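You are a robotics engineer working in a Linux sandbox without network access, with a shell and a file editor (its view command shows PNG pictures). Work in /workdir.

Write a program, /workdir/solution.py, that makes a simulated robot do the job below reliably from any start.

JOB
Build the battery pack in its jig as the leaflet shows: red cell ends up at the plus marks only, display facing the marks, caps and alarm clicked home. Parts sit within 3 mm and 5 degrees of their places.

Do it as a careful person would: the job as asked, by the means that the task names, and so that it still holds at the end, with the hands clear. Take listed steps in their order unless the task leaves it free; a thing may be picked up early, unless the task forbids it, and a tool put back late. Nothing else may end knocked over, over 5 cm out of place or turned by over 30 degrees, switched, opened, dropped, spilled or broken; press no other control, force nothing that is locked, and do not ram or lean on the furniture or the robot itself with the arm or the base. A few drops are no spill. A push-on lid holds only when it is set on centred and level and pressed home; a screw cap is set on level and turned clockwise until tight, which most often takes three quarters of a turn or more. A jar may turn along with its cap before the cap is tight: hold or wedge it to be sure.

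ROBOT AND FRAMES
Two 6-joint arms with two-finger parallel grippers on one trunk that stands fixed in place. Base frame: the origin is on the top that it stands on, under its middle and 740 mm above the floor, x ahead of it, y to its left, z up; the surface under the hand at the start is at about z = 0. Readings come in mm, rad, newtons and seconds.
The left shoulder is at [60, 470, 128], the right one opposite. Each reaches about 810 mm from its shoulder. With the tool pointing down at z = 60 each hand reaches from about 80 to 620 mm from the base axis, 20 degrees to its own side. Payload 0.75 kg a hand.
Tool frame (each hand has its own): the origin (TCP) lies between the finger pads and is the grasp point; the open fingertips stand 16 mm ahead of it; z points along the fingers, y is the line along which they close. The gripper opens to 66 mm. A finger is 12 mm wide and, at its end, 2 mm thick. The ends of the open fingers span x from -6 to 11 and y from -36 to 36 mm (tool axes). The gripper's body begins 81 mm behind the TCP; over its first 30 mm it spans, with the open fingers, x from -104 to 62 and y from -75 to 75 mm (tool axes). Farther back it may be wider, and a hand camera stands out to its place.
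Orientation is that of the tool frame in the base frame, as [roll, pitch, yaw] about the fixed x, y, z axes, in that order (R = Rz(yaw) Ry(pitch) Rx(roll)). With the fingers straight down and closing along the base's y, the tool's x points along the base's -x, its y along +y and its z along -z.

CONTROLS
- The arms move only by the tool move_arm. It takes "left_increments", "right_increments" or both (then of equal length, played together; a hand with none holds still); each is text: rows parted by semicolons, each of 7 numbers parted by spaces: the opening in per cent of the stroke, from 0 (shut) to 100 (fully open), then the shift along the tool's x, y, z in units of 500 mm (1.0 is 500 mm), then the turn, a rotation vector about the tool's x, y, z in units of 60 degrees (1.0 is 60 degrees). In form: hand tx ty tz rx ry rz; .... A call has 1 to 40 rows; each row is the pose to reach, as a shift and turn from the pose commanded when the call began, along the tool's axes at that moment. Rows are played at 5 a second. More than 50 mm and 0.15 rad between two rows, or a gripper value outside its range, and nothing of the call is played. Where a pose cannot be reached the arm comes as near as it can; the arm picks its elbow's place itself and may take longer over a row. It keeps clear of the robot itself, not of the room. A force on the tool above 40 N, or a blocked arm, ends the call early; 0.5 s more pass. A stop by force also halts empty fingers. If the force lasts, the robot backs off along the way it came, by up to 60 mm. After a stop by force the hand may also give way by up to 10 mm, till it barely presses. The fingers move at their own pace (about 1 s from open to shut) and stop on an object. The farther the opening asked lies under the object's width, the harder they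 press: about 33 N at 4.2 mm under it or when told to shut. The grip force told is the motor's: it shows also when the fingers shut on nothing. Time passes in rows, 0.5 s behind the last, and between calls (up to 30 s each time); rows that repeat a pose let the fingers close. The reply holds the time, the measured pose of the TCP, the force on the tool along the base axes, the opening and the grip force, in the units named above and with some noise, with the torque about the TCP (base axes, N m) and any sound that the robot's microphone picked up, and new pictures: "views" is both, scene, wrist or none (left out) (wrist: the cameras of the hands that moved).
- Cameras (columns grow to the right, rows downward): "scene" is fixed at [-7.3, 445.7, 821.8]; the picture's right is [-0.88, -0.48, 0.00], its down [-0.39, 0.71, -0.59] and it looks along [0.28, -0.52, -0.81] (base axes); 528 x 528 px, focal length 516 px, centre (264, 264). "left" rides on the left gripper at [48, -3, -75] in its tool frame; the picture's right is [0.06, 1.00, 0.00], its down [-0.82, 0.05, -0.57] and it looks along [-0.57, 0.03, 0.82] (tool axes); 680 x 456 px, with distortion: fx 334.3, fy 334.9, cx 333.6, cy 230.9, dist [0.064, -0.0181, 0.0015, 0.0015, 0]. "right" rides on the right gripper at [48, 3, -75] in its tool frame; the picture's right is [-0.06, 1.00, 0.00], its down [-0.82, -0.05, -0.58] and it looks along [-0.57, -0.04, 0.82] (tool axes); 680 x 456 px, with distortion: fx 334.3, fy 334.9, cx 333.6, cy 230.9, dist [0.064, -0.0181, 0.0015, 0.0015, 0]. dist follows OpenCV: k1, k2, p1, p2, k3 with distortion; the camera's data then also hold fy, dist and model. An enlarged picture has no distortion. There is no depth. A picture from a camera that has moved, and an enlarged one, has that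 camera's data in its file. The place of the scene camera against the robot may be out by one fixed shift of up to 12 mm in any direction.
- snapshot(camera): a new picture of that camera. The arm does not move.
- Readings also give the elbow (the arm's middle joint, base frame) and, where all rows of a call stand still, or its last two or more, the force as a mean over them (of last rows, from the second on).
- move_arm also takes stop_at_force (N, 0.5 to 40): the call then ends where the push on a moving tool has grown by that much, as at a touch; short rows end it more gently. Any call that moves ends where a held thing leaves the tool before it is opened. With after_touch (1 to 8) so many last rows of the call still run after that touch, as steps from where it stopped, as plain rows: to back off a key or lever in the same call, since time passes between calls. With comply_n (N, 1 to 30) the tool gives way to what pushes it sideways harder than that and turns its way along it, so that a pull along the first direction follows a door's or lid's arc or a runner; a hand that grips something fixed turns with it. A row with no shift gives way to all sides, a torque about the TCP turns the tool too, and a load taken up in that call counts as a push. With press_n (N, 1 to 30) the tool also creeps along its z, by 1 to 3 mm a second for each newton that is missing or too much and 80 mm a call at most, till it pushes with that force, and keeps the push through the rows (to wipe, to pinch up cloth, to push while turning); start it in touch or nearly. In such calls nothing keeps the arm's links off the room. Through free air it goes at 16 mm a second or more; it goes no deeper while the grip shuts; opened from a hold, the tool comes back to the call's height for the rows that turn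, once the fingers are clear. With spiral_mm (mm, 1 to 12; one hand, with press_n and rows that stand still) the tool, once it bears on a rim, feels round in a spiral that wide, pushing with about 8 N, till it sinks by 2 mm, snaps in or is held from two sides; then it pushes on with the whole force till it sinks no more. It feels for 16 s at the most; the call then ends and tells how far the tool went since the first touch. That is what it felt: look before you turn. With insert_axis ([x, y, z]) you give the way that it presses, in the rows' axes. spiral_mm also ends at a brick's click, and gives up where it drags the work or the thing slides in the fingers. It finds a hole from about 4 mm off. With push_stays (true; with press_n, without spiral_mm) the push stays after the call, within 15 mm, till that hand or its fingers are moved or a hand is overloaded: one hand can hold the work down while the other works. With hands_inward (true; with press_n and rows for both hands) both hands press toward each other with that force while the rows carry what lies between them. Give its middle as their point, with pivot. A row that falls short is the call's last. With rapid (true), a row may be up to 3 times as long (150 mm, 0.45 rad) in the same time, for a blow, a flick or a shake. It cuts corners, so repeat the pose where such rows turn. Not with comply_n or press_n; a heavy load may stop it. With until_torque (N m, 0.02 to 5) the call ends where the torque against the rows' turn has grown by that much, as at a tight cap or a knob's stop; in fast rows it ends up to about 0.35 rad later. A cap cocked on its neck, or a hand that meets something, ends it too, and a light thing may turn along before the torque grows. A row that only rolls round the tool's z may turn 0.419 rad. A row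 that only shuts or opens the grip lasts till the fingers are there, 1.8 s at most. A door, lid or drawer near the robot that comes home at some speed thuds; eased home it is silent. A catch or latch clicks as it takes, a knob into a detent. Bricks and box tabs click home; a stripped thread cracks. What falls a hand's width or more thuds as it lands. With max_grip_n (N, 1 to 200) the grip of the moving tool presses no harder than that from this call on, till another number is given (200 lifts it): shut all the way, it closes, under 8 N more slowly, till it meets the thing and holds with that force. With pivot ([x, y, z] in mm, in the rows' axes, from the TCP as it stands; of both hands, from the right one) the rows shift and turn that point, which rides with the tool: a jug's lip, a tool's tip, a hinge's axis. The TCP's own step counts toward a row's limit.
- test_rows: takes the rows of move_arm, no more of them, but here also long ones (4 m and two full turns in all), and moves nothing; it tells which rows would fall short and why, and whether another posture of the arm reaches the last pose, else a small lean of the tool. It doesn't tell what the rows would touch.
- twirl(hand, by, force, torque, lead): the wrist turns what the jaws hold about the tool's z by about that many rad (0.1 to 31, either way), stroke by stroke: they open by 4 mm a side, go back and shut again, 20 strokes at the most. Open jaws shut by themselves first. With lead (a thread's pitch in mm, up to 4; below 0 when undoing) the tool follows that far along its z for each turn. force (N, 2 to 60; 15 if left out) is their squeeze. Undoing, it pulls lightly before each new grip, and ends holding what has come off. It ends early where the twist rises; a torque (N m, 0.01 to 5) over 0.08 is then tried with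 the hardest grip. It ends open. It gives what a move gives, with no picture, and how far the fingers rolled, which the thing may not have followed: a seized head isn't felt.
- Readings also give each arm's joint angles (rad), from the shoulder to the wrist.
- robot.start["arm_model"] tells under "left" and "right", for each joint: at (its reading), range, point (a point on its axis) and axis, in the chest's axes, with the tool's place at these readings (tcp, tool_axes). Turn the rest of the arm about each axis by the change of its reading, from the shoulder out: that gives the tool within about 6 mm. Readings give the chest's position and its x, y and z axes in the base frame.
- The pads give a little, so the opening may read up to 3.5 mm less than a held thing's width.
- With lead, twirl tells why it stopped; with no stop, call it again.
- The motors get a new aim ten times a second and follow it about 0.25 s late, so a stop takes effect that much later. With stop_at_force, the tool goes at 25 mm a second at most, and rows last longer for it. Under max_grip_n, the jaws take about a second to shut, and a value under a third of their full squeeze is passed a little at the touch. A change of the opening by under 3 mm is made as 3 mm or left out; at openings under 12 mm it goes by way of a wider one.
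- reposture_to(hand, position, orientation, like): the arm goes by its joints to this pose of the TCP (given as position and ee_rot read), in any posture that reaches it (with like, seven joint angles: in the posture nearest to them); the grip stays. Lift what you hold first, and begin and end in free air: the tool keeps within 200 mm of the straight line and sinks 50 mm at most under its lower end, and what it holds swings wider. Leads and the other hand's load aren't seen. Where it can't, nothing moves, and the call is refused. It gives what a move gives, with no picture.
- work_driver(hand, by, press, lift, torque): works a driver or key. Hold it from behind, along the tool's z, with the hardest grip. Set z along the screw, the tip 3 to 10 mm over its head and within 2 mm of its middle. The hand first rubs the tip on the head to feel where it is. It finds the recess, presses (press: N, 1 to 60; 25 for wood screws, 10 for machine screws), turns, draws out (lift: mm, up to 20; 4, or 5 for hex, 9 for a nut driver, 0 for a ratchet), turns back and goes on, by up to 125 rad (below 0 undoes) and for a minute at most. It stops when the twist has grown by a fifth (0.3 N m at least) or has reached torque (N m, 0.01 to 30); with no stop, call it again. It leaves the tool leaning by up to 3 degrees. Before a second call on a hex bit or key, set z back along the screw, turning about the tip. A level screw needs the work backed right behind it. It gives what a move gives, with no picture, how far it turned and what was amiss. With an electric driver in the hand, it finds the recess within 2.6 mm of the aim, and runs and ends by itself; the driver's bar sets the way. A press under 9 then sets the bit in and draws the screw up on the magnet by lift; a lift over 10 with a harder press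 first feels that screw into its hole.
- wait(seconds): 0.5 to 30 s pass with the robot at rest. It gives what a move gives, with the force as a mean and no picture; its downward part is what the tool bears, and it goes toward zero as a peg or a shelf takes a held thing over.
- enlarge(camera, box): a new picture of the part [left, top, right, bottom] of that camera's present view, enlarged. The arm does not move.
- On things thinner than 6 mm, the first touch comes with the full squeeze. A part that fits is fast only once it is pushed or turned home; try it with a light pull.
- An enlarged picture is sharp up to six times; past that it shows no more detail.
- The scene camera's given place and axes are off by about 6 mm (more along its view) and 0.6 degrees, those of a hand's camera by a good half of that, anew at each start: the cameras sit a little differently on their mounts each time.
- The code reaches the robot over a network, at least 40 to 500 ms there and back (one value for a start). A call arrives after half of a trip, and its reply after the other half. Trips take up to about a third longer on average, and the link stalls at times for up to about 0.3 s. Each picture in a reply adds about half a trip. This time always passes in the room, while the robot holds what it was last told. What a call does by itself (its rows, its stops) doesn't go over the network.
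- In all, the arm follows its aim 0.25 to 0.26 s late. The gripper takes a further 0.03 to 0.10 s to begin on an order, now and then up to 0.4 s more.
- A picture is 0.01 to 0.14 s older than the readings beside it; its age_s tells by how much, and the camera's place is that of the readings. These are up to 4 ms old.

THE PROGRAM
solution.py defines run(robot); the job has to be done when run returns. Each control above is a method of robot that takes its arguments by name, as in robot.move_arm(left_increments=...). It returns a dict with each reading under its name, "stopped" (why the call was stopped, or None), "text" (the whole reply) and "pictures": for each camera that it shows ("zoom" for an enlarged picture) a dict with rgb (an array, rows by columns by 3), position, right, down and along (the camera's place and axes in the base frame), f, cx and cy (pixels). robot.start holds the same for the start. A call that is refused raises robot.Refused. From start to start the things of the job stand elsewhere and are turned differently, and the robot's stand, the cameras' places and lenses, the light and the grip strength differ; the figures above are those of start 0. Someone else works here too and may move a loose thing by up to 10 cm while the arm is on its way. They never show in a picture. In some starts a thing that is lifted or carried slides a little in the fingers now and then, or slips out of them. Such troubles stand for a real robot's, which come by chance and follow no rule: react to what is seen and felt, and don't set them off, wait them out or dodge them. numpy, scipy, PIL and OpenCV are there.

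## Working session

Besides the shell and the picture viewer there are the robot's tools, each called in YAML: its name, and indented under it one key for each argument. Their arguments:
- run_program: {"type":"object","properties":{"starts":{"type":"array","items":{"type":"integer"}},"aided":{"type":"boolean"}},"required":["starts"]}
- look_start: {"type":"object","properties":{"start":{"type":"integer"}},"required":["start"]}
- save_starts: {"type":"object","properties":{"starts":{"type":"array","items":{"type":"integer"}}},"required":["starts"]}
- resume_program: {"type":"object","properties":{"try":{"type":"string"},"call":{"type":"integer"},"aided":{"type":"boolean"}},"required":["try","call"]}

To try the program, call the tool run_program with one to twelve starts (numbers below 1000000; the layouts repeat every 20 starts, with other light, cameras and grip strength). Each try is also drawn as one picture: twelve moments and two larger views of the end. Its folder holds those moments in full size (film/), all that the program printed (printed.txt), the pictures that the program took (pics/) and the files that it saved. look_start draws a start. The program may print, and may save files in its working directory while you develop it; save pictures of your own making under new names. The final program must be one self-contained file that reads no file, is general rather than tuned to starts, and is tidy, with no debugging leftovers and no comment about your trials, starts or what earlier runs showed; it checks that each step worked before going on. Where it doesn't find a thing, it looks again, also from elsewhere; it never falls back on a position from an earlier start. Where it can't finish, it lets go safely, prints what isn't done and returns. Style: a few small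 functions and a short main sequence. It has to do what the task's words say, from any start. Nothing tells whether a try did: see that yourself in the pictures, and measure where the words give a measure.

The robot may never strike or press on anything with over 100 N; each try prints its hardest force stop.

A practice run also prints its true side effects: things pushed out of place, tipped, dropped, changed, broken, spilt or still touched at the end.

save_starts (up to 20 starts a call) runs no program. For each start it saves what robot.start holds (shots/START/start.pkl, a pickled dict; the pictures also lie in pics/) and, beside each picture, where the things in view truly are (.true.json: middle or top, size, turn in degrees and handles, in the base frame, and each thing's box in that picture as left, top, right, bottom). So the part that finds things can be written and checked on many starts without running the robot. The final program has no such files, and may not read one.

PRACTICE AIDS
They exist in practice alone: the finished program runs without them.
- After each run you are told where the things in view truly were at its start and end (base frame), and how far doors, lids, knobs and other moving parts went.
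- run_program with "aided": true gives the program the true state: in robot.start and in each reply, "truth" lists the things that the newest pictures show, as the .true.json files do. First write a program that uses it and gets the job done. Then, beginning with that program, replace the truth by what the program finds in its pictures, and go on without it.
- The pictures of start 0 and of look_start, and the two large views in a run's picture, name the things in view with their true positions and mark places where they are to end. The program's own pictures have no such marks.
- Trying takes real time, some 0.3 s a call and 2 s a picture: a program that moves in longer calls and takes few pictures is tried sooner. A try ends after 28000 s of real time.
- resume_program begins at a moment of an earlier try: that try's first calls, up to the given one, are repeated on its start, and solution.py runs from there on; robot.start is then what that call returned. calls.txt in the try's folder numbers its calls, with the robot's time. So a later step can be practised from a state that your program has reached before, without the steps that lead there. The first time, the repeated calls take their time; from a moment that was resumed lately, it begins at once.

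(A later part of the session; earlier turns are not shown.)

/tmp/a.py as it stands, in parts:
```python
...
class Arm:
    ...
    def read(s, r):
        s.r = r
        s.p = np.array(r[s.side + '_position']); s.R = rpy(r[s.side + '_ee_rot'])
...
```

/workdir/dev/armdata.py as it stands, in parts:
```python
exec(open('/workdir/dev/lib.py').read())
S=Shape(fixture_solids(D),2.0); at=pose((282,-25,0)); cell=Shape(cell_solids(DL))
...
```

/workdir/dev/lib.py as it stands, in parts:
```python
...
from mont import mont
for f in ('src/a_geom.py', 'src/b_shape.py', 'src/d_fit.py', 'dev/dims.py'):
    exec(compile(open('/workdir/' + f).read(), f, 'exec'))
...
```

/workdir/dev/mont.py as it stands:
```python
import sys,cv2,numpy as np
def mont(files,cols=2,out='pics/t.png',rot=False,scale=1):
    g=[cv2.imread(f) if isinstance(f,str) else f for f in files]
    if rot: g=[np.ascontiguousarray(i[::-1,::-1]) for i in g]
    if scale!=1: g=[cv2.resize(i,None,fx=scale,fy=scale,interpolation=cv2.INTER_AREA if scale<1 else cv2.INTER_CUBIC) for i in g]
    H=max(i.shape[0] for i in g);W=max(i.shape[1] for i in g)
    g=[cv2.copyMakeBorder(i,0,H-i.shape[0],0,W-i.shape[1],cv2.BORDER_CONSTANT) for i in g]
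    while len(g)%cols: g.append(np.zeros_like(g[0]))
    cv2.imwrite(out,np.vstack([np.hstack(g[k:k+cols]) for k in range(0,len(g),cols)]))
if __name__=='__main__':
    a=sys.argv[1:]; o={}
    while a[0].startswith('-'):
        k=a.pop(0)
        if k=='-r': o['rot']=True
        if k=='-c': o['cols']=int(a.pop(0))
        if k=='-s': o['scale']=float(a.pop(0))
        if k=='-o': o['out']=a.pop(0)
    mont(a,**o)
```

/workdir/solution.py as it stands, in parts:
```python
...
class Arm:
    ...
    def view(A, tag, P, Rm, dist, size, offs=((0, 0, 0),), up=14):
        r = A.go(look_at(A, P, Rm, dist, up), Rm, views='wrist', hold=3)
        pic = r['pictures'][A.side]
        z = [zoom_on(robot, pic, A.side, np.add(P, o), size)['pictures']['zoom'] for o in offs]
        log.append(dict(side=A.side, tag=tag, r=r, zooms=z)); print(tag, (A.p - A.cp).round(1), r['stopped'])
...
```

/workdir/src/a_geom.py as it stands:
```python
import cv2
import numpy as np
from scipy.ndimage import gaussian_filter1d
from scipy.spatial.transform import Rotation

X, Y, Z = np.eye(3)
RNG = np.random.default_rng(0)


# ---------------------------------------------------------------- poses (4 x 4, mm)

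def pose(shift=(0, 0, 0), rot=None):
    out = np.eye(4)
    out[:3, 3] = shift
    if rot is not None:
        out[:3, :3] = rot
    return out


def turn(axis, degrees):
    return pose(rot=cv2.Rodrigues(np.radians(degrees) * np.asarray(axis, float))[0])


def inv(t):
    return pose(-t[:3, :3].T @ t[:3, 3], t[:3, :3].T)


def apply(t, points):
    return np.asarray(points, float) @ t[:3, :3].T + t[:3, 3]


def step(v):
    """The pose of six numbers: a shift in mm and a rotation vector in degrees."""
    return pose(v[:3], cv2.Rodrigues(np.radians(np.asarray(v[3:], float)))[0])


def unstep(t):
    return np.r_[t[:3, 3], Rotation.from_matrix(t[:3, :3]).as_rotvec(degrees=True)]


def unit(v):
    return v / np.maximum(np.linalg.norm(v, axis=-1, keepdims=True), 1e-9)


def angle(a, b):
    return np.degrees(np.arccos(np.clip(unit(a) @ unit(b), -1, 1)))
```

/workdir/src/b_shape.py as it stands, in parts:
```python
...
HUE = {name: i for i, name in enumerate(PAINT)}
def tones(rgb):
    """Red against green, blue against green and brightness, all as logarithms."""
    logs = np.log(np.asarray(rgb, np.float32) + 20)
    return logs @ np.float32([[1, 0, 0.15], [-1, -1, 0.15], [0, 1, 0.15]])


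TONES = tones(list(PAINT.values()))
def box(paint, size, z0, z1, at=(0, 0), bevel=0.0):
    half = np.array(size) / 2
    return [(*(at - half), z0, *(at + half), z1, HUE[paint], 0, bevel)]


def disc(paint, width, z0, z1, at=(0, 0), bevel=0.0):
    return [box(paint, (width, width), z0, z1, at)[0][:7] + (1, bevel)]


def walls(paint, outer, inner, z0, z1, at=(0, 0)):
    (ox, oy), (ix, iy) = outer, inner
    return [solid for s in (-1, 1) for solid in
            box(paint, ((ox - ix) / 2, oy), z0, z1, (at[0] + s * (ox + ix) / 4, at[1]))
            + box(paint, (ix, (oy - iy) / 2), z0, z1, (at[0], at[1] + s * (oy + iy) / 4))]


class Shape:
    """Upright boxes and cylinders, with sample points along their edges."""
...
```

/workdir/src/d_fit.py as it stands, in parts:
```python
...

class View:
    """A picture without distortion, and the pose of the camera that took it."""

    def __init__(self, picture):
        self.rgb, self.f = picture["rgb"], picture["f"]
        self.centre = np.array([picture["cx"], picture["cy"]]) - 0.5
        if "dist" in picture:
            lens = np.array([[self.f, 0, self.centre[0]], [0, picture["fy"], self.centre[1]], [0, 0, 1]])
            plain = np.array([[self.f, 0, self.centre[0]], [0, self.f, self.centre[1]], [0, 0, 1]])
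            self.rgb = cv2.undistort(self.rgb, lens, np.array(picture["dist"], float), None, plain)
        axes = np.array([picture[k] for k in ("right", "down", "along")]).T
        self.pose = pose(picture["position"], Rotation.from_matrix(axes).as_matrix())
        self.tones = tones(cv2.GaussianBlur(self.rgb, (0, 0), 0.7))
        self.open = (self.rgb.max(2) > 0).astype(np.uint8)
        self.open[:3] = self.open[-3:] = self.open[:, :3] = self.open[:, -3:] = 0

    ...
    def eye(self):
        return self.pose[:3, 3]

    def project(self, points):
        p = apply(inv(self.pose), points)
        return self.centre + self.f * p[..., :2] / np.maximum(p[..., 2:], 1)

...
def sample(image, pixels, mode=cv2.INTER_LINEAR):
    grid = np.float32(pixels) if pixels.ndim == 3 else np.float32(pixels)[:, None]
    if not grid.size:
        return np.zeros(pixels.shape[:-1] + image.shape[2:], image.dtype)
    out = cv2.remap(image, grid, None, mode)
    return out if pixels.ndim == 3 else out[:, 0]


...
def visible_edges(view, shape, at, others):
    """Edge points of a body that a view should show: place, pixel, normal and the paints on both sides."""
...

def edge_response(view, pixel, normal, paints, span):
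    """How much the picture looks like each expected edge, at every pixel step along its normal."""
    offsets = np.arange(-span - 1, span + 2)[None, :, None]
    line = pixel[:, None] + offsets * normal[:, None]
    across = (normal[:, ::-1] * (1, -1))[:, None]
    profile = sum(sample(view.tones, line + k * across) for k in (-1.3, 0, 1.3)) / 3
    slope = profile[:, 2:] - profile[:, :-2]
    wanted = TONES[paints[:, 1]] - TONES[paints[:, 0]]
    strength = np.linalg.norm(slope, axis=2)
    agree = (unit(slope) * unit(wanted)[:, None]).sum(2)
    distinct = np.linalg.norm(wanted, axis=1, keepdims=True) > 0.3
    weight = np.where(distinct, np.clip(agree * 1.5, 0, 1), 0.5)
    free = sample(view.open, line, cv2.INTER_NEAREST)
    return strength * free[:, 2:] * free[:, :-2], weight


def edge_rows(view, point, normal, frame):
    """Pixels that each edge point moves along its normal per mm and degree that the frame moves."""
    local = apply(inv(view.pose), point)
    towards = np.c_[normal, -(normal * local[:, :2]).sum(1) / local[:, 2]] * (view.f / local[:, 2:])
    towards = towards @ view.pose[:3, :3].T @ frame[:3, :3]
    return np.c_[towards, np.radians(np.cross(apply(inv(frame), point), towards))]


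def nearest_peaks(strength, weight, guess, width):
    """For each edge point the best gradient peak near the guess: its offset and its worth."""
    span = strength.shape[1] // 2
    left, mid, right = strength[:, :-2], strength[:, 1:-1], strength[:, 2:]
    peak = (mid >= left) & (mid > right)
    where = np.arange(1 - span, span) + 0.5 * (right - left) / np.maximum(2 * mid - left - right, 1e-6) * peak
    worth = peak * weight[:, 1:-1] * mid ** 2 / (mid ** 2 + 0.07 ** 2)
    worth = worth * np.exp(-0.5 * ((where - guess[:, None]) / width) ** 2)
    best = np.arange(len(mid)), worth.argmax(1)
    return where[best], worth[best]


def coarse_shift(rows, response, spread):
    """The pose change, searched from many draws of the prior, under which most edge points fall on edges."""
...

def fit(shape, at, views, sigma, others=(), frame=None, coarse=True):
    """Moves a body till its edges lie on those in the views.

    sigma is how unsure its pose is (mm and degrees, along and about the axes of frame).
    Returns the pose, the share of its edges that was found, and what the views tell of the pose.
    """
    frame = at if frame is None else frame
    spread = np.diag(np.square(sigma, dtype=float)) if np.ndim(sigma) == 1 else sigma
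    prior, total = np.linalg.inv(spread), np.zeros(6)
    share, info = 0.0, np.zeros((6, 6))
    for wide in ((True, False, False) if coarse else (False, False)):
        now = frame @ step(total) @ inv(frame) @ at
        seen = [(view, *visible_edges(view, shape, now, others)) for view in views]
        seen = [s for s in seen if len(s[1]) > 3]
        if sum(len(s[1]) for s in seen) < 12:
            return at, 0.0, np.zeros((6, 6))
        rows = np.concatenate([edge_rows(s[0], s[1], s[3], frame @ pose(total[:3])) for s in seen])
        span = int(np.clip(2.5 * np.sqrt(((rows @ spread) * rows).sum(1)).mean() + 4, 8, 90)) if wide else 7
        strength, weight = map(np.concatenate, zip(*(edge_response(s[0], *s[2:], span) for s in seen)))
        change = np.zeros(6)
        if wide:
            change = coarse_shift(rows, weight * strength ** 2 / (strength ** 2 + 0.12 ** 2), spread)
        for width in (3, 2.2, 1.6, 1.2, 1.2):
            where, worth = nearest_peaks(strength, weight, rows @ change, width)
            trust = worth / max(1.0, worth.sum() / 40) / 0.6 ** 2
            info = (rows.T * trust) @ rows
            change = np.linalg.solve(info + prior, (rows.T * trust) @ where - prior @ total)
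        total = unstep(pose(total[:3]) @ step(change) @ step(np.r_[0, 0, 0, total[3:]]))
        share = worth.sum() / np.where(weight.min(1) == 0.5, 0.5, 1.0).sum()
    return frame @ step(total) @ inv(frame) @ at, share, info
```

View /workdir/pics/t.png

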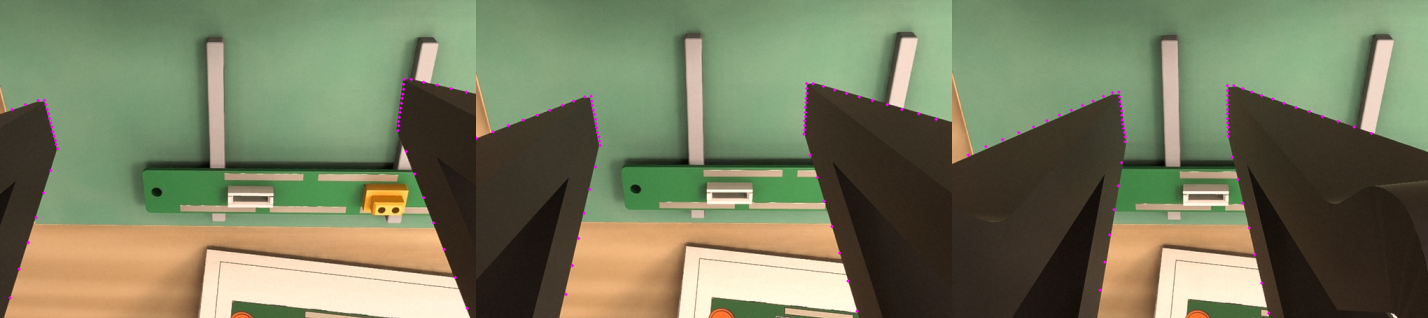

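```bash
cd /workdir
cat > src/c_parts.py <<'EOF'


# ---------------------------------------------------------------- the kit
# Every frame has its origin at the middle of the underside, y along the pack towards its
# plus end, and x pointing away from the marks.

BOARD_TOP, PITCH, PIN_Y = 9.2, 25.0, 83.5
ENDS = (1, -1)


def board_solids():
    """The project board with its holders and rails, and the case in its jig."""
    s = box("mat", (255.7, 545.6), BOARD_TOP - 0.6, BOARD_TOP, (45, 0))
    s += walls("grey", (40.7, 193.1), (29.5, 181.5), BOARD_TOP, 19.7)
    s += walls("grey", (11.5, 27.3), (4.4, 19.7), BOARD_TOP, 16.2, (3.3, -189.9))
    s += box("black", (28, 153.4), BOARD_TOP, 38.7)
    for k in range(6):
        s += walls("grey", (28.7, 28.7), (22.7, 22.7), BOARD_TOP, 22.8, (60 * (k // 3) - 17, 45 * (k % 3) + 142.2))
        at = (-14.2, (2.5 - k) * PITCH)
        s += box("white" if k % 2 else "red", (0.4, 10.2), 27.9, 31.1, at)
        s += [] if k % 2 else box("red", (0.4, 3.2), 24.4, 34.6, at)
    for end in ENDS:
        s += box("grey", (104.8, 8), BOARD_TOP, 17.7, (111.1, 50 * end - 112), 0.6)
        s += box("black", (28, 13.3), BOARD_TOP, 66.5, (0, 83.35 * end), 0.6)
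        s += disc("silver", 4.8, 66.5, 94, (0, PIN_Y * end), 2.2)
    return s


def cell_solids():
    return (disc("silver", 17, 0, 0.1) + disc("teal", 21, 0.1, 61, bevel=0.5)
            + disc("red", 21.2, 61, 69.7, bevel=0.5) + disc("silver", 8, 69.7, 70))


def spacer_solids():
    s = walls("yellow", (28, 153), (22, 147), 0, 10)
    for k in range(-2, 3):
        s += box("yellow", (22, 3), 0, 10, (0, k * PITCH))
    for end in ENDS:
        s += box("yellow", (28, 14), 0, 16, (0, PIN_Y * end)) + disc("dark", 5.6, -0.02, 16.02, (0, PIN_Y * end))
    return s


def contact_solids():
    s = box("pcb", (28, 181), 0, 3) + walls("white", (9.4, 24.4), (4, 19), 3, 10, (0, -32))
    s += box("amber", (13.8, 22), 3, 9.8, (0, 40)) + box("amber", (8, 15.6), 9.8, 16.9, (0, 40))
    for k in range(-2, 3):
        s += box("silver", (4.2, 42.2), 3, 3.2, (-10.5 if k % 2 else 10.5, k * PITCH))
    return s + [solid for end in ENDS for solid in disc("dark", 5.8, -0.02, 3.02, (0, PIN_Y * end))]


def lock_cap_solids():
    return disc("orange", 16, 0, 13) + disc("orange", 13, 13, 14.5) + disc("dark", 6, -0.02, 1)


def alarm_solids():
    s = box("black", (12.8, 38), 6, 30, bevel=1.0) + box("silver", (3.6, 18.4), 0, 6)
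    s += box("red", (0.5, 30.3), 12.3, 26, (-6.65, 0))
    return s + [solid for end in ENDS for solid in disc("grey", 9, 30, 30.3, (0, 9.1 * end))]


def socket_cap_solids():
    return (box("blue", (13.4, 21), 0, 8.9) + box("blue", (13.2, 20.8), 8.9, 16.8, bevel=0.8)
            + box("dark", (10.5, 18), -0.02, 1))


BOARD = Shape(board_solids(), 2.0)
EOF
python3 - <<'EOF'
s=open('src/d_fit.py').read()
# peaks are placed on the plain gradient, judged on the tones
s=s.replace('''        self.tones = tones(cv2.GaussianBlur(self.rgb, (0, 0), 0.7))
''','''        self.soft = cv2.GaussianBlur(np.float32(self.rgb), (0, 0), 0.7)
''')
a=s.index('def edge_response'); b=s.index('def edge_rows')
s=s[:a]+'''def edge_response(view, pixel, normal, paints, span):
    """At every pixel step along each edge's normal: the gradient, and how like that edge it looks."""
    line = pixel[:, None] + np.arange(-span - 1, span + 2)[None, :, None] * normal[:, None]
    across = (normal[:, ::-1] * (1, -1))[:, None]
    profile = sum(sample(view.soft, line + k * across) for k in (-1.3, 0, 1.3)) / 3
    slope = tones(profile[:, 2:]) - tones(profile[:, :-2])
    wanted = TONES[paints[:, 1]] - TONES[paints[:, 0]]
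    agree = np.clip(1.5 * (unit(slope) * unit(wanted)[:, None]).sum(2), 0, 1)
    agree = np.where(paints[:, :1] != paints[:, 1:], agree, 0.5)
    power, free = (slope ** 2).sum(2), sample(view.open, line, cv2.INTER_NEAREST)
    like = agree * power / (power + 0.07 ** 2) * free[:, 2:] * free[:, :-2]
    return np.linalg.norm(profile[:, 2:] - profile[:, :-2], axis=2), like


'''+s[b:]
s=s.replace("def nearest_peaks(strength, weight, guess, width):","def nearest_peaks(strength, like, guess, width):")
s=s.replace('''    worth = peak * weight[:, 1:-1] * mid ** 2 / (mid ** 2 + 0.07 ** 2)
    worth = worth * np.exp(''','''    worth = peak * like[:, 1:-1] * np.exp(''')
s=s.replace("strength, weight = map(np.concatenate","strength, like = map(np.concatenate").replace("coarse_shift(rows, weight * strength ** 2 / (strength ** 2 + 0.12 ** 2), spread)","coarse_shift(rows, like ** 2, spread)").replace("nearest_peaks(strength, weight, rows @ change, width)","nearest_peaks(strength, like, rows @ change, width)")
s=s.replace("share = worth.sum() / np.where(weight.min(1) == 0.5, 0.5, 1.0).sum()","share = worth.sum() / sum(np.where(s[4][:, 0] == s[4][:, 1], 0.5, 1.0).sum() for s in seen)")
s=s.replace("seen = [(view, *visible_edges(view, shape, now, others)) for view in views]","seen = [(view, *edges(view, shape, now, others)) for view in views]")
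s=s.replace("others=(), frame=None, coarse=True):","others=(), frame=None, coarse=True, edges=visible_edges):")
open('src/d_fit.py','w').write(s)
EOF
cat > src/e_hand.py <<'EOF'


# ---------------------------------------------------------------- the hand (tool axes)

TIP = 16.0
# Sections of a finger: z, its x from and to, and its inner and outer face beyond half the opening.
FINGER = np.array([[TIP, -5.1, 5.1, 0.8, 2.1], [-18.7, -18.5, 11.8, 4.6, 16.7],
                   [-38.7, -26.3, 21.0, 6.8, 26.0], [-50, -30, 31, 7, 29], [-72, -24, 24, 7, 29]])
# The rest of the hand as boxes: rail, camera, mount and wrist.
PALM = [((-24, -78, -102), (30, 78, -73)), ((30, -12, -95), (64, 12, -68)),
        ((-106, -32, -135), (-40, 32, -92)), ((-38, -42, -235), (38, 42, -100))]


def finger_corners(opening, side, z):
    x0, x1, inner, outer = (np.interp(-z, -FINGER[:, 0], FINGER[:, k]) for k in range(1, 5))
    return np.array([(x, side * (opening / 2 + y), z) for x, y in ((x0, inner), (x1, inner), (x1, outer), (x0, outer))])


def hide_fingers(view, tool, opening):
    for side in ENDS:
        for near, far in zip(FINGER[:-1, 0], FINGER[1:, 0]):
            corners = np.r_[finger_corners(opening, side, near), finger_corners(opening, side, far)]
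            outline = cv2.convexHull(np.int32(np.rint(view.project(apply(tool, corners)))))
            cv2.fillConvexPoly(view.open, outline, 0)
            cv2.polylines(view.open, [outline], True, 0, int(view.f / 70))


def finger_edges(view, opening, tool, _others):
    """The outline of the fingertips, in the form that visible_edges gives."""
    found = []
    for side in ENDS:
        tip, root = finger_corners(opening, side, TIP), finger_corners(opening, side, -18.7)
        middle = view.project(apply(tool, np.r_[tip, root].mean(0)))
        for a, b in ((tip[0], tip[1]), (tip[0], root[0]), (tip[2], root[2])):
            point = apply(tool, a + np.linspace(0.1, 0.9, 12)[:, None] * (b - a))
            pixel = view.project(point)
            normal = unit(pixel[-1] - pixel[0])[::-1] * (1, -1)
            normal *= np.sign(normal @ (pixel[0] - middle))
            found.append((point, pixel, normal + 0 * pixel, np.tile([HUE["black"], HUE["silver"]], (12, 1))))
    return [np.concatenate(column) for column in zip(*found)]


def true_mount(pictures, mount, opening):
    """The camera's pose on the hand, from where its pictures show the fingers."""
    views = [View(picture, mount) for picture in pictures]
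    tool = np.eye(4)
    for sigma in ([5, 5, 6, 0.3, 0.3, 0.3], [2, 2, 3, 0.2, 0.2, 0.2]):
        tool, share, _ = fit(opening, tool, views, sigma, frame=mount, edges=finger_edges)
    return inv(tool) @ mount, share
EOF
python3 - <<'EOF'
s=open('src/d_fit.py').read()
s=s.replace("def __init__(self, picture):","def __init__(self, picture, at=None):")
s=s.replace('''        axes = np.array([picture[k] for k in ("right", "down", "along")]).T
        self.pose = pose(picture["position"], Rotation.from_matrix(axes).as_matrix())
''','''        self.pose = stated_pose(picture) if at is None else at
''')
s=s.replace('''class View:''','''def stated_pose(picture):
    axes = np.array([picture[k] for k in ("right", "down", "along")]).T
    return pose(picture["position"], Rotation.from_matrix(axes).as_matrix())


class View:''')
open('src/d_fit.py','w').write(s)
s=open('dev/lib.py').read()
s=s.replace("for f in ('src/a_geom.py', 'src/b_shape.py', 'src/d_fit.py', 'dev/dims.py'):","for f in [g[9:] for g in sorted(glob.glob('/workdir/src/*.py'))]:")
open('dev/lib.py','w').write(s)
EOF
cat > /tmp/t.py <<'EOF'
exec(open('/workdir/dev/lib.py').read())
ims=[];E={'left':[],'right':[]}
for i in range(20):
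    s=pickle.load(open(f'shots/{i}/start.pkl','rb'))
    for sd in E:
        T=pose(s[sd+'_position'],Rotation.from_euler('xyz',s[sd+'_ee_rot']).as_matrix()); m0=inv(T)@stated_pose(s['pictures'][sd])
        m,sh=true_mount([s['pictures'][sd]],m0,s[sd+'_gripper_width']); E[sd].append(np.r_[m[:3,3]-m0[:3,3],unstep(inv(m0)@m)[3:],sh])
        if i in(0,5):
            v=View(s['pictures'][sd],m); hide_fingers(v,np.eye(4),66); im=v.rgb[:,:,::-1].copy(); im[(v.open==0)&(cv2.dilate(v.open,np.ones((3,3)))>0)]=(255,0,255); ims.append(im)
for sd in E: print(sd,np.array(E[sd])[:5],'mean',np.mean(E[sd],0),'sd',np.std(E[sd],0),'min share',np.min(E[sd],0)[-1])
mont(ims,scale=0.8)
EOF
python3 /tmp/t.py
```

```text
left [[-8.17 -0.43 -2.02  0.11  0.13  0.2   0.87]
 [-4.35 -1.51 -3.87  0.62  0.5  -0.11  0.92]
 [-3.22 -2.55 -4.46  0.3   0.14 -0.25  0.88]
 [-6.31 -5.12  0.88  0.17  0.22 -0.12  0.9 ]
 [-5.19  2.78  0.45  0.67  0.32 -0.28  0.93]] mean [-2.59 -0.44 -3.55  0.47  0.21 -0.07  0.91] sd [2.77 2.14 3.46 0.2  0.13 0.19 0.02] min share 0.871763864392133
right [[ -0.36   1.23 -11.57  -0.1   -0.15   0.21   0.92]
 [  1.91   0.23  -6.54   0.57  -0.29   0.01   0.9 ]
 [ -3.66   0.22   5.21   0.29  -0.38   0.14   0.92]
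 [ -2.63   5.71 -10.34   0.49  -0.19  -0.13   0.93]
 [ -2.02  -1.07  -5.91   0.45  -0.27  -0.25   0.91]] mean [-2.53  0.52 -3.64  0.47 -0.22  0.06  0.9 ] sd [3.16 1.88 4.19 0.21 0.08 0.23 0.02] min share 0.8516645604997578
```

View /workdir/pics/t.png

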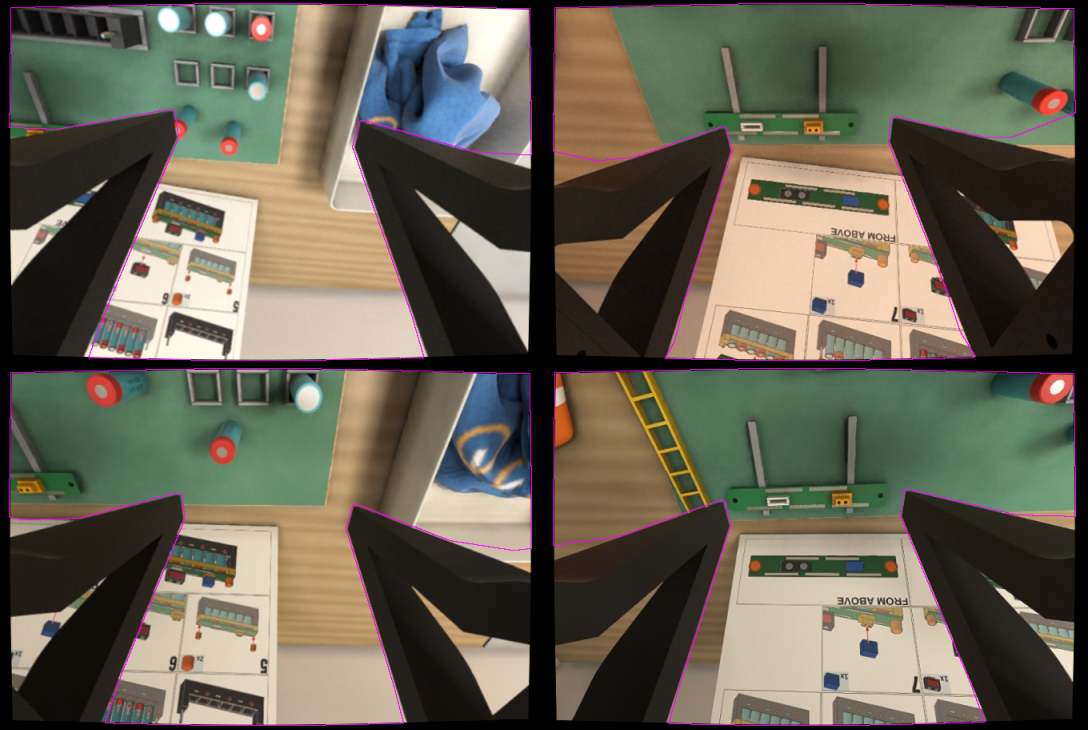

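```bash
cd /workdir; ls -la . src dev runs; cat src/a_geom.py src/b_shape.py src/c_parts.py
```

```text
.:
total 44
drwxr-xr-x  8 agent agent 4096 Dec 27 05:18 .
drwxr-xr-x 22 root  root  4096 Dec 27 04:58 ..
drwxr-xr-x  2 agent agent 4096 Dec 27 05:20 dev
drwxr-xr-x  2 agent agent 4096 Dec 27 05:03 pics
drwxr-xr-x  7 agent agent 4096 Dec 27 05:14 runs
drwxr-xr-x 22 agent agent 4096 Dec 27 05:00 shots
-rw-r--r--  1 agent agent 6049 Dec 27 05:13 solution.py
drwxr-xr-x  2 agent agent 4096 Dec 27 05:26 src
drwxr-xr-x  3 agent agent 4096 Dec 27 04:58 start0

dev:
total 740
drwxr-xr-x 2 agent agent   4096 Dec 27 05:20 .
drwxr-xr-x 8 agent agent   4096 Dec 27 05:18 ..
-rw-r--r-- 1 agent agent    635 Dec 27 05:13 D.pkl
-rw-r--r-- 1 agent agent  78803 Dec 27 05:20 armdata.pkl
-rw-r--r-- 1 agent agent    941 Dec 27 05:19 armdata.py
-rw-r--r-- 1 agent agent   2508 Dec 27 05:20 armfit.py
-rw-r--r-- 1 agent agent   2075 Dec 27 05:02 base0.py
-rw-r--r-- 1 agent agent   4633 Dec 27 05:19 dims.py
-rw-r--r-- 1 agent agent   1121 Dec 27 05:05 kin0.py
-rw-r--r-- 1 agent agent   4187 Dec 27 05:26 lib.py
-rw-r--r-- 1 agent agent 620389 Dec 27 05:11 masks.pkl
-rw-r--r-- 1 agent agent   2486 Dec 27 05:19 measure.py
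-rw-r--r-- 1 agent agent    916 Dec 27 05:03 mont.py

runs:
total 28
drwxr-xr-x 7 agent agent 4096 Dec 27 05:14 .
drwxr-xr-x 8 agent agent 4096 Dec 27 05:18 ..
drwxr-xr-x 4 agent agent 4096 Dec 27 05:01 002_start2
drwxr-xr-x 4 agent agent 4096 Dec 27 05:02 003_start0
drwxr-xr-x 4 agent agent 4096 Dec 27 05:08 004_start0
drwxr-xr-x 4 agent agent 4096 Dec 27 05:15 005_start0
drwxr-xr-x 4 agent agent 4096 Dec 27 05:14 005_start2

src:
total 40
drwxr-xr-x 2 agent agent 4096 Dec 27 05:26 .
drwxr-xr-x 8 agent agent 4096 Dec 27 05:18 ..
-rw-r--r-- 1 agent agent 1125 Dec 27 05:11 a_geom.py
-rw-r--r-- 1 agent agent 6312 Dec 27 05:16 b_shape.py
-rw-r--r-- 1 agent agent 2743 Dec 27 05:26 c_parts.py
-rw-r--r-- 1 agent agent 9019 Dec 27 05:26 d_fit.py
-rw-r--r-- 1 agent agent 2531 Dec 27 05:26 e_hand.py
import cv2
import numpy as np
from scipy.ndimage import gaussian_filter1d
from scipy.spatial.transform import Rotation

X, Y, Z = np.eye(3)
RNG = np.random.default_rng(0)


# ---------------------------------------------------------------- poses (4 x 4, mm)

def pose(shift=(0, 0, 0), rot=None):
    out = np.eye(4)
    out[:3, 3] = shift
    if rot is not None:
        out[:3, :3] = rot
    return out


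def turn(axis, degrees):
    return pose(rot=cv2.Rodrigues(np.radians(degrees) * np.asarray(axis, float))[0])


def inv(t):
    return pose(-t[:3, :3].T @ t[:3, 3], t[:3, :3].T)


def apply(t, points):
    return np.asarray(points, float) @ t[:3, :3].T + t[:3, 3]


def step(v):
    """The pose of six numbers: a shift in mm and a rotation vector in degrees."""
    return pose(v[:3], cv2.Rodrigues(np.radians(np.asarray(v[3:], float)))[0])


def unstep(t):
    return np.r_[t[:3, 3], Rotation.from_matrix(t[:3, :3]).as_rotvec(degrees=True)]


def unit(v):
    return v / np.maximum(np.linalg.norm(v, axis=-1, keepdims=True), 1e-9)


def angle(a, b):
    return np.degrees(np.arccos(np.clip(unit(a) @ unit(b), -1, 1)))


# ---------------------------------------------------------------- shapes

PAINT = dict(wood=(200, 165, 120), mat=(105, 165, 125), black=(45, 43, 43), dark=(15, 15, 15),
             grey=(135, 132, 132), teal=(55, 145, 160), red=(200, 50, 45), yellow=(220, 185, 55),
             pcb=(40, 125, 60), orange=(235, 110, 35), amber=(235, 165, 40), white=(240, 238, 230),
             silver=(195, 190, 185), blue=(45, 85, 165))
HUE = {name: i for i, name in enumerate(PAINT)}


def tones(rgb):
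    """Red against green, blue against green and brightness, all as logarithms."""
    logs = np.log(np.asarray(rgb, np.float32) + 20)
    return logs @ np.float32([[1, 0, 0.15], [-1, -1, 0.15], [0, 1, 0.15]])


TONES = tones(list(PAINT.values()))


def box(paint, size, z0, z1, at=(0, 0), bevel=0.0):
    half = np.array(size) / 2
    return [(*(at - half), z0, *(at + half), z1, HUE[paint], 0, bevel)]


def disc(paint, width, z0, z1, at=(0, 0), bevel=0.0):
    return [box(paint, (width, width), z0, z1, at)[0][:7] + (1, bevel)]


def walls(paint, outer, inner, z0, z1, at=(0, 0)):
    (ox, oy), (ix, iy) = outer, inner
    return [solid for s in (-1, 1) for solid in
            box(paint, ((ox - ix) / 2, oy), z0, z1, (at[0] + s * (ox + ix) / 4, at[1]))
            + box(paint, (ix, (oy - iy) / 2), z0, z1, (at[0], at[1] + s * (oy + iy) / 4))]


class Shape:
    """Upright boxes and cylinders, with sample points along their edges."""

    def __init__(self, solids, spacing=1.5):
        table = np.array(solids, float)
        self.solids = solids
        self.lo, self.hi = table[:, :3], table[:, 3:6]
        self.paint, self.round, self.bevel = table[:, 6].astype(int), table[:, 7] > 0, table[:, 8]
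        self.mid, self.half = (self.lo + self.hi) / 2, (self.hi - self.lo) / 2
        self.bounds = np.array([self.lo.min(0), self.hi.max(0)])
        self.spacing = spacing
        point, n1, n2, owner = (np.concatenate(c) for c in zip(*self.outline()))
        e = 0.01
        a, b, across = (self.gaps(point + e * i * n1 + e * j * n2) < 0 for i, j in ((1, -1), (-1, 1), (1, 1)))
        ridge = ~(a | b | across).any(1)
        seam = (a.any(1) ^ b.any(1)) & ~((a | b) & (self.paint == self.paint[owner, None])).any(1)
        real = ridge | seam
        self.edges = point[real], n1[real], n2[real], owner[real]

    def outline(self):
        for i, (mid, half) in enumerate(zip(self.mid, self.half)):
            def spread(length):
                n = int(np.clip(length / self.spacing, 1, 70))
                return (np.arange(n)[:, None] + 0.5) / n
            if self.round[i]:
                a = spread(max(2 * np.pi * half[0], 10 * self.spacing)) * 2 * np.pi
                out = np.cos(a) * X + np.sin(a) * Y
                lines = [(mid + out * half[0] + s * half[2] * Z, out, s * Z) for s in (-1, 1)]
            else:
                lines = [(mid + half * (a * u + b * v + (2 * spread(2 * half @ w) - 1) * w), a * u, b * v)
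                         for u, v, w in ((X, Y, Z), (Y, Z, X), (Z, X, Y)) if half @ w > 0.6
                         for a in (-1, 1) for b in (-1, 1)]
            for p, n1, n2 in lines:
                yield p, n1 + 0 * p, n2 + 0 * p, np.full(len(p), i)

    def gaps(self, points):
        """Distance from each point to each solid; below zero inside."""
        d = np.abs(points[:, None] - self.mid)
        q = d - self.half
        if self.round.any():
            q[:, self.round, 0] = np.hypot(d[:, self.round, 0], d[:, self.round, 1]) - self.half[self.round, 0]
            q[:, self.round, 1] = -1e3
        return np.linalg.norm(np.maximum(q, 0), axis=2) + np.minimum(q.max(2), 0)

    def cast(self, eye, rays):
        """How far along each ray the shape is met, and the paint there."""
        far, paint = np.full(len(rays), np.inf), np.zeros(len(rays), int)
        per = 1 / np.where(np.abs(rays) < 1e-9, 1e-9, rays)
        a, b = (self.bounds[0] - eye) * per, (self.bounds[1] - eye) * per
        use = np.flatnonzero(np.minimum(a, b).max(1) <= np.maximum(a, b).min(1))
        if len(use):
            enter, leave = [], []
            for k in range(3):
                a, b = np.outer(per[use, k], self.lo[:, k] - eye[k]), np.outer(per[use, k], self.hi[:, k] - eye[k])
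                enter.append(np.minimum(a, b))
                leave.append(np.maximum(a, b))
            if self.round.any():
                flat, to = rays[use, :2], self.mid[self.round, :2] - eye[:2]
                aa, bb = (flat ** 2).sum(1, keepdims=True) + 1e-12, flat @ to.T
                root = bb ** 2 - aa * ((to ** 2).sum(1) - self.half[self.round, 0] ** 2)
                reach = np.sign(root) * np.sqrt(np.abs(root))
                enter[0][:, self.round], leave[0][:, self.round] = (bb - reach) / aa, (bb + reach) / aa
            enter = np.maximum(np.maximum(enter[0], enter[1]), enter[2])
            enter[(enter > np.minimum(np.minimum(leave[0], leave[1]), leave[2])) | (enter < 0)] = np.inf
            far[use], paint[use] = enter.min(1), self.paint[enter.argmin(1)]
        return far, paint

    def edges_from(self, eye):
        """Edge points as sharp corners and as they look rounded, and their directions, with the cylinders' flanks."""
        point, n1, n2, owner = self.edges
        ray, along = unit(point - eye), np.cross(n1, n2)
        facing = np.c_[(ray * n1).sum(1), (ray * n2).sum(1)] < 0
        side = unit(np.cross(along, ray))
        side *= np.sign((side * (n1 + n2)).sum(1, keepdims=True))
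        side = np.where(facing.all(1, keepdims=True), unit(n1 + n2), side)
        points, alongs = [point], [along]
        for i in np.flatnonzero(self.round & (self.half[:, 2] > 1)):
            to = eye - self.mid[i]
            spread = np.arccos(min(1, self.half[i, 0] / np.hypot(to[0], to[1])))
            height = np.arange(self.lo[i, 2] + 1, self.hi[i, 2] - self.bevel[i] - 0.5, self.spacing)[:, None] * Z
            for a in np.arctan2(to[1], to[0]) + np.array([-spread, spread]):
                points.append(self.mid[i] * (1, 1, 0) + self.half[i, 0] * (np.cos(a) * X + np.sin(a) * Y) + height)
                alongs.append(Z + 0 * height)
        rounded = point + self.bevel[owner, None] * (side - n1 - n2)
        return np.concatenate(points), np.concatenate([rounded] + points[1:]), np.concatenate(alongs)


# ---------------------------------------------------------------- the kit
# Every frame has its origin at the middle of the underside, y along the pack towards its
# plus end, and x pointing away from the marks.

BOARD_TOP, PITCH, PIN_Y = 9.2, 25.0, 83.5
ENDS = (1, -1)


def board_solids():
    """The project board with its holders and rails, and the case in its jig."""
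    s = box("mat", (255.7, 545.6), BOARD_TOP - 0.6, BOARD_TOP, (45, 0))
    s += walls("grey", (40.7, 193.1), (29.5, 181.5), BOARD_TOP, 19.7)
    s += walls("grey", (11.5, 27.3), (4.4, 19.7), BOARD_TOP, 16.2, (3.3, -189.9))
    s += box("black", (28, 153.4), BOARD_TOP, 38.7)
    for k in range(6):
        s += walls("grey", (28.7, 28.7), (22.7, 22.7), BOARD_TOP, 22.8, (60 * (k // 3) - 17, 45 * (k % 3) + 142.2))
        at = (-14.2, (2.5 - k) * PITCH)
        s += box("white" if k % 2 else "red", (0.4, 10.2), 27.9, 31.1, at)
        s += [] if k % 2 else box("red", (0.4, 3.2), 24.4, 34.6, at)
    for end in ENDS:
        s += box("grey", (104.8, 8), BOARD_TOP, 17.7, (111.1, 50 * end - 112), 0.6)
        s += box("black", (28, 13.3), BOARD_TOP, 66.5, (0, 83.35 * end), 0.6)
        s += disc("silver", 4.8, 66.5, 94, (0, PIN_Y * end), 2.2)
    return s


def cell_solids():
    return (disc("silver", 17, 0, 0.1) + disc("teal", 21, 0.1, 61, bevel=0.5)
            + disc("red", 21.2, 61, 69.7, bevel=0.5) + disc("silver", 8, 69.7, 70))


def spacer_solids():
    s = walls("yellow", (28, 153), (22, 147), 0, 10)
    for k in range(-2, 3):
        s += box("yellow", (22, 3), 0, 10, (0, k * PITCH))
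    for end in ENDS:
        s += box("yellow", (28, 14), 0, 16, (0, PIN_Y * end)) + disc("dark", 5.6, -0.02, 16.02, (0, PIN_Y * end))
    return s


def contact_solids():
    s = box("pcb", (28, 181), 0, 3) + walls("white", (9.4, 24.4), (4, 19), 3, 10, (0, -32))
    s += box("amber", (13.8, 22), 3, 9.8, (0, 40)) + box("amber", (8, 15.6), 9.8, 16.9, (0, 40))
    for k in range(-2, 3):
        s += box("silver", (4.2, 42.2), 3, 3.2, (-10.5 if k % 2 else 10.5, k * PITCH))
    return s + [solid for end in ENDS for solid in disc("dark", 5.8, -0.02, 3.02, (0, PIN_Y * end))]


def lock_cap_solids():
    return disc("orange", 16, 0, 13) + disc("orange", 13, 13, 14.5) + disc("dark", 6, -0.02, 1)


def alarm_solids():
    s = box("black", (12.8, 38), 6, 30, bevel=1.0) + box("silver", (3.6, 18.4), 0, 6)
    s += box("red", (0.5, 30.3), 12.3, 26, (-6.65, 0))
    return s + [solid for end in ENDS for solid in disc("grey", 9, 30, 30.3, (0, 9.1 * end))]


def socket_cap_solids():
    return (box("blue", (13.4, 21), 0, 8.9) + box("blue", (13.2, 20.8), 8.9, 16.8, bevel=0.8)
            + box("dark", (10.5, 18), -0.02, 1))


BOARD = Shape(board_solids(), 2.0)
```

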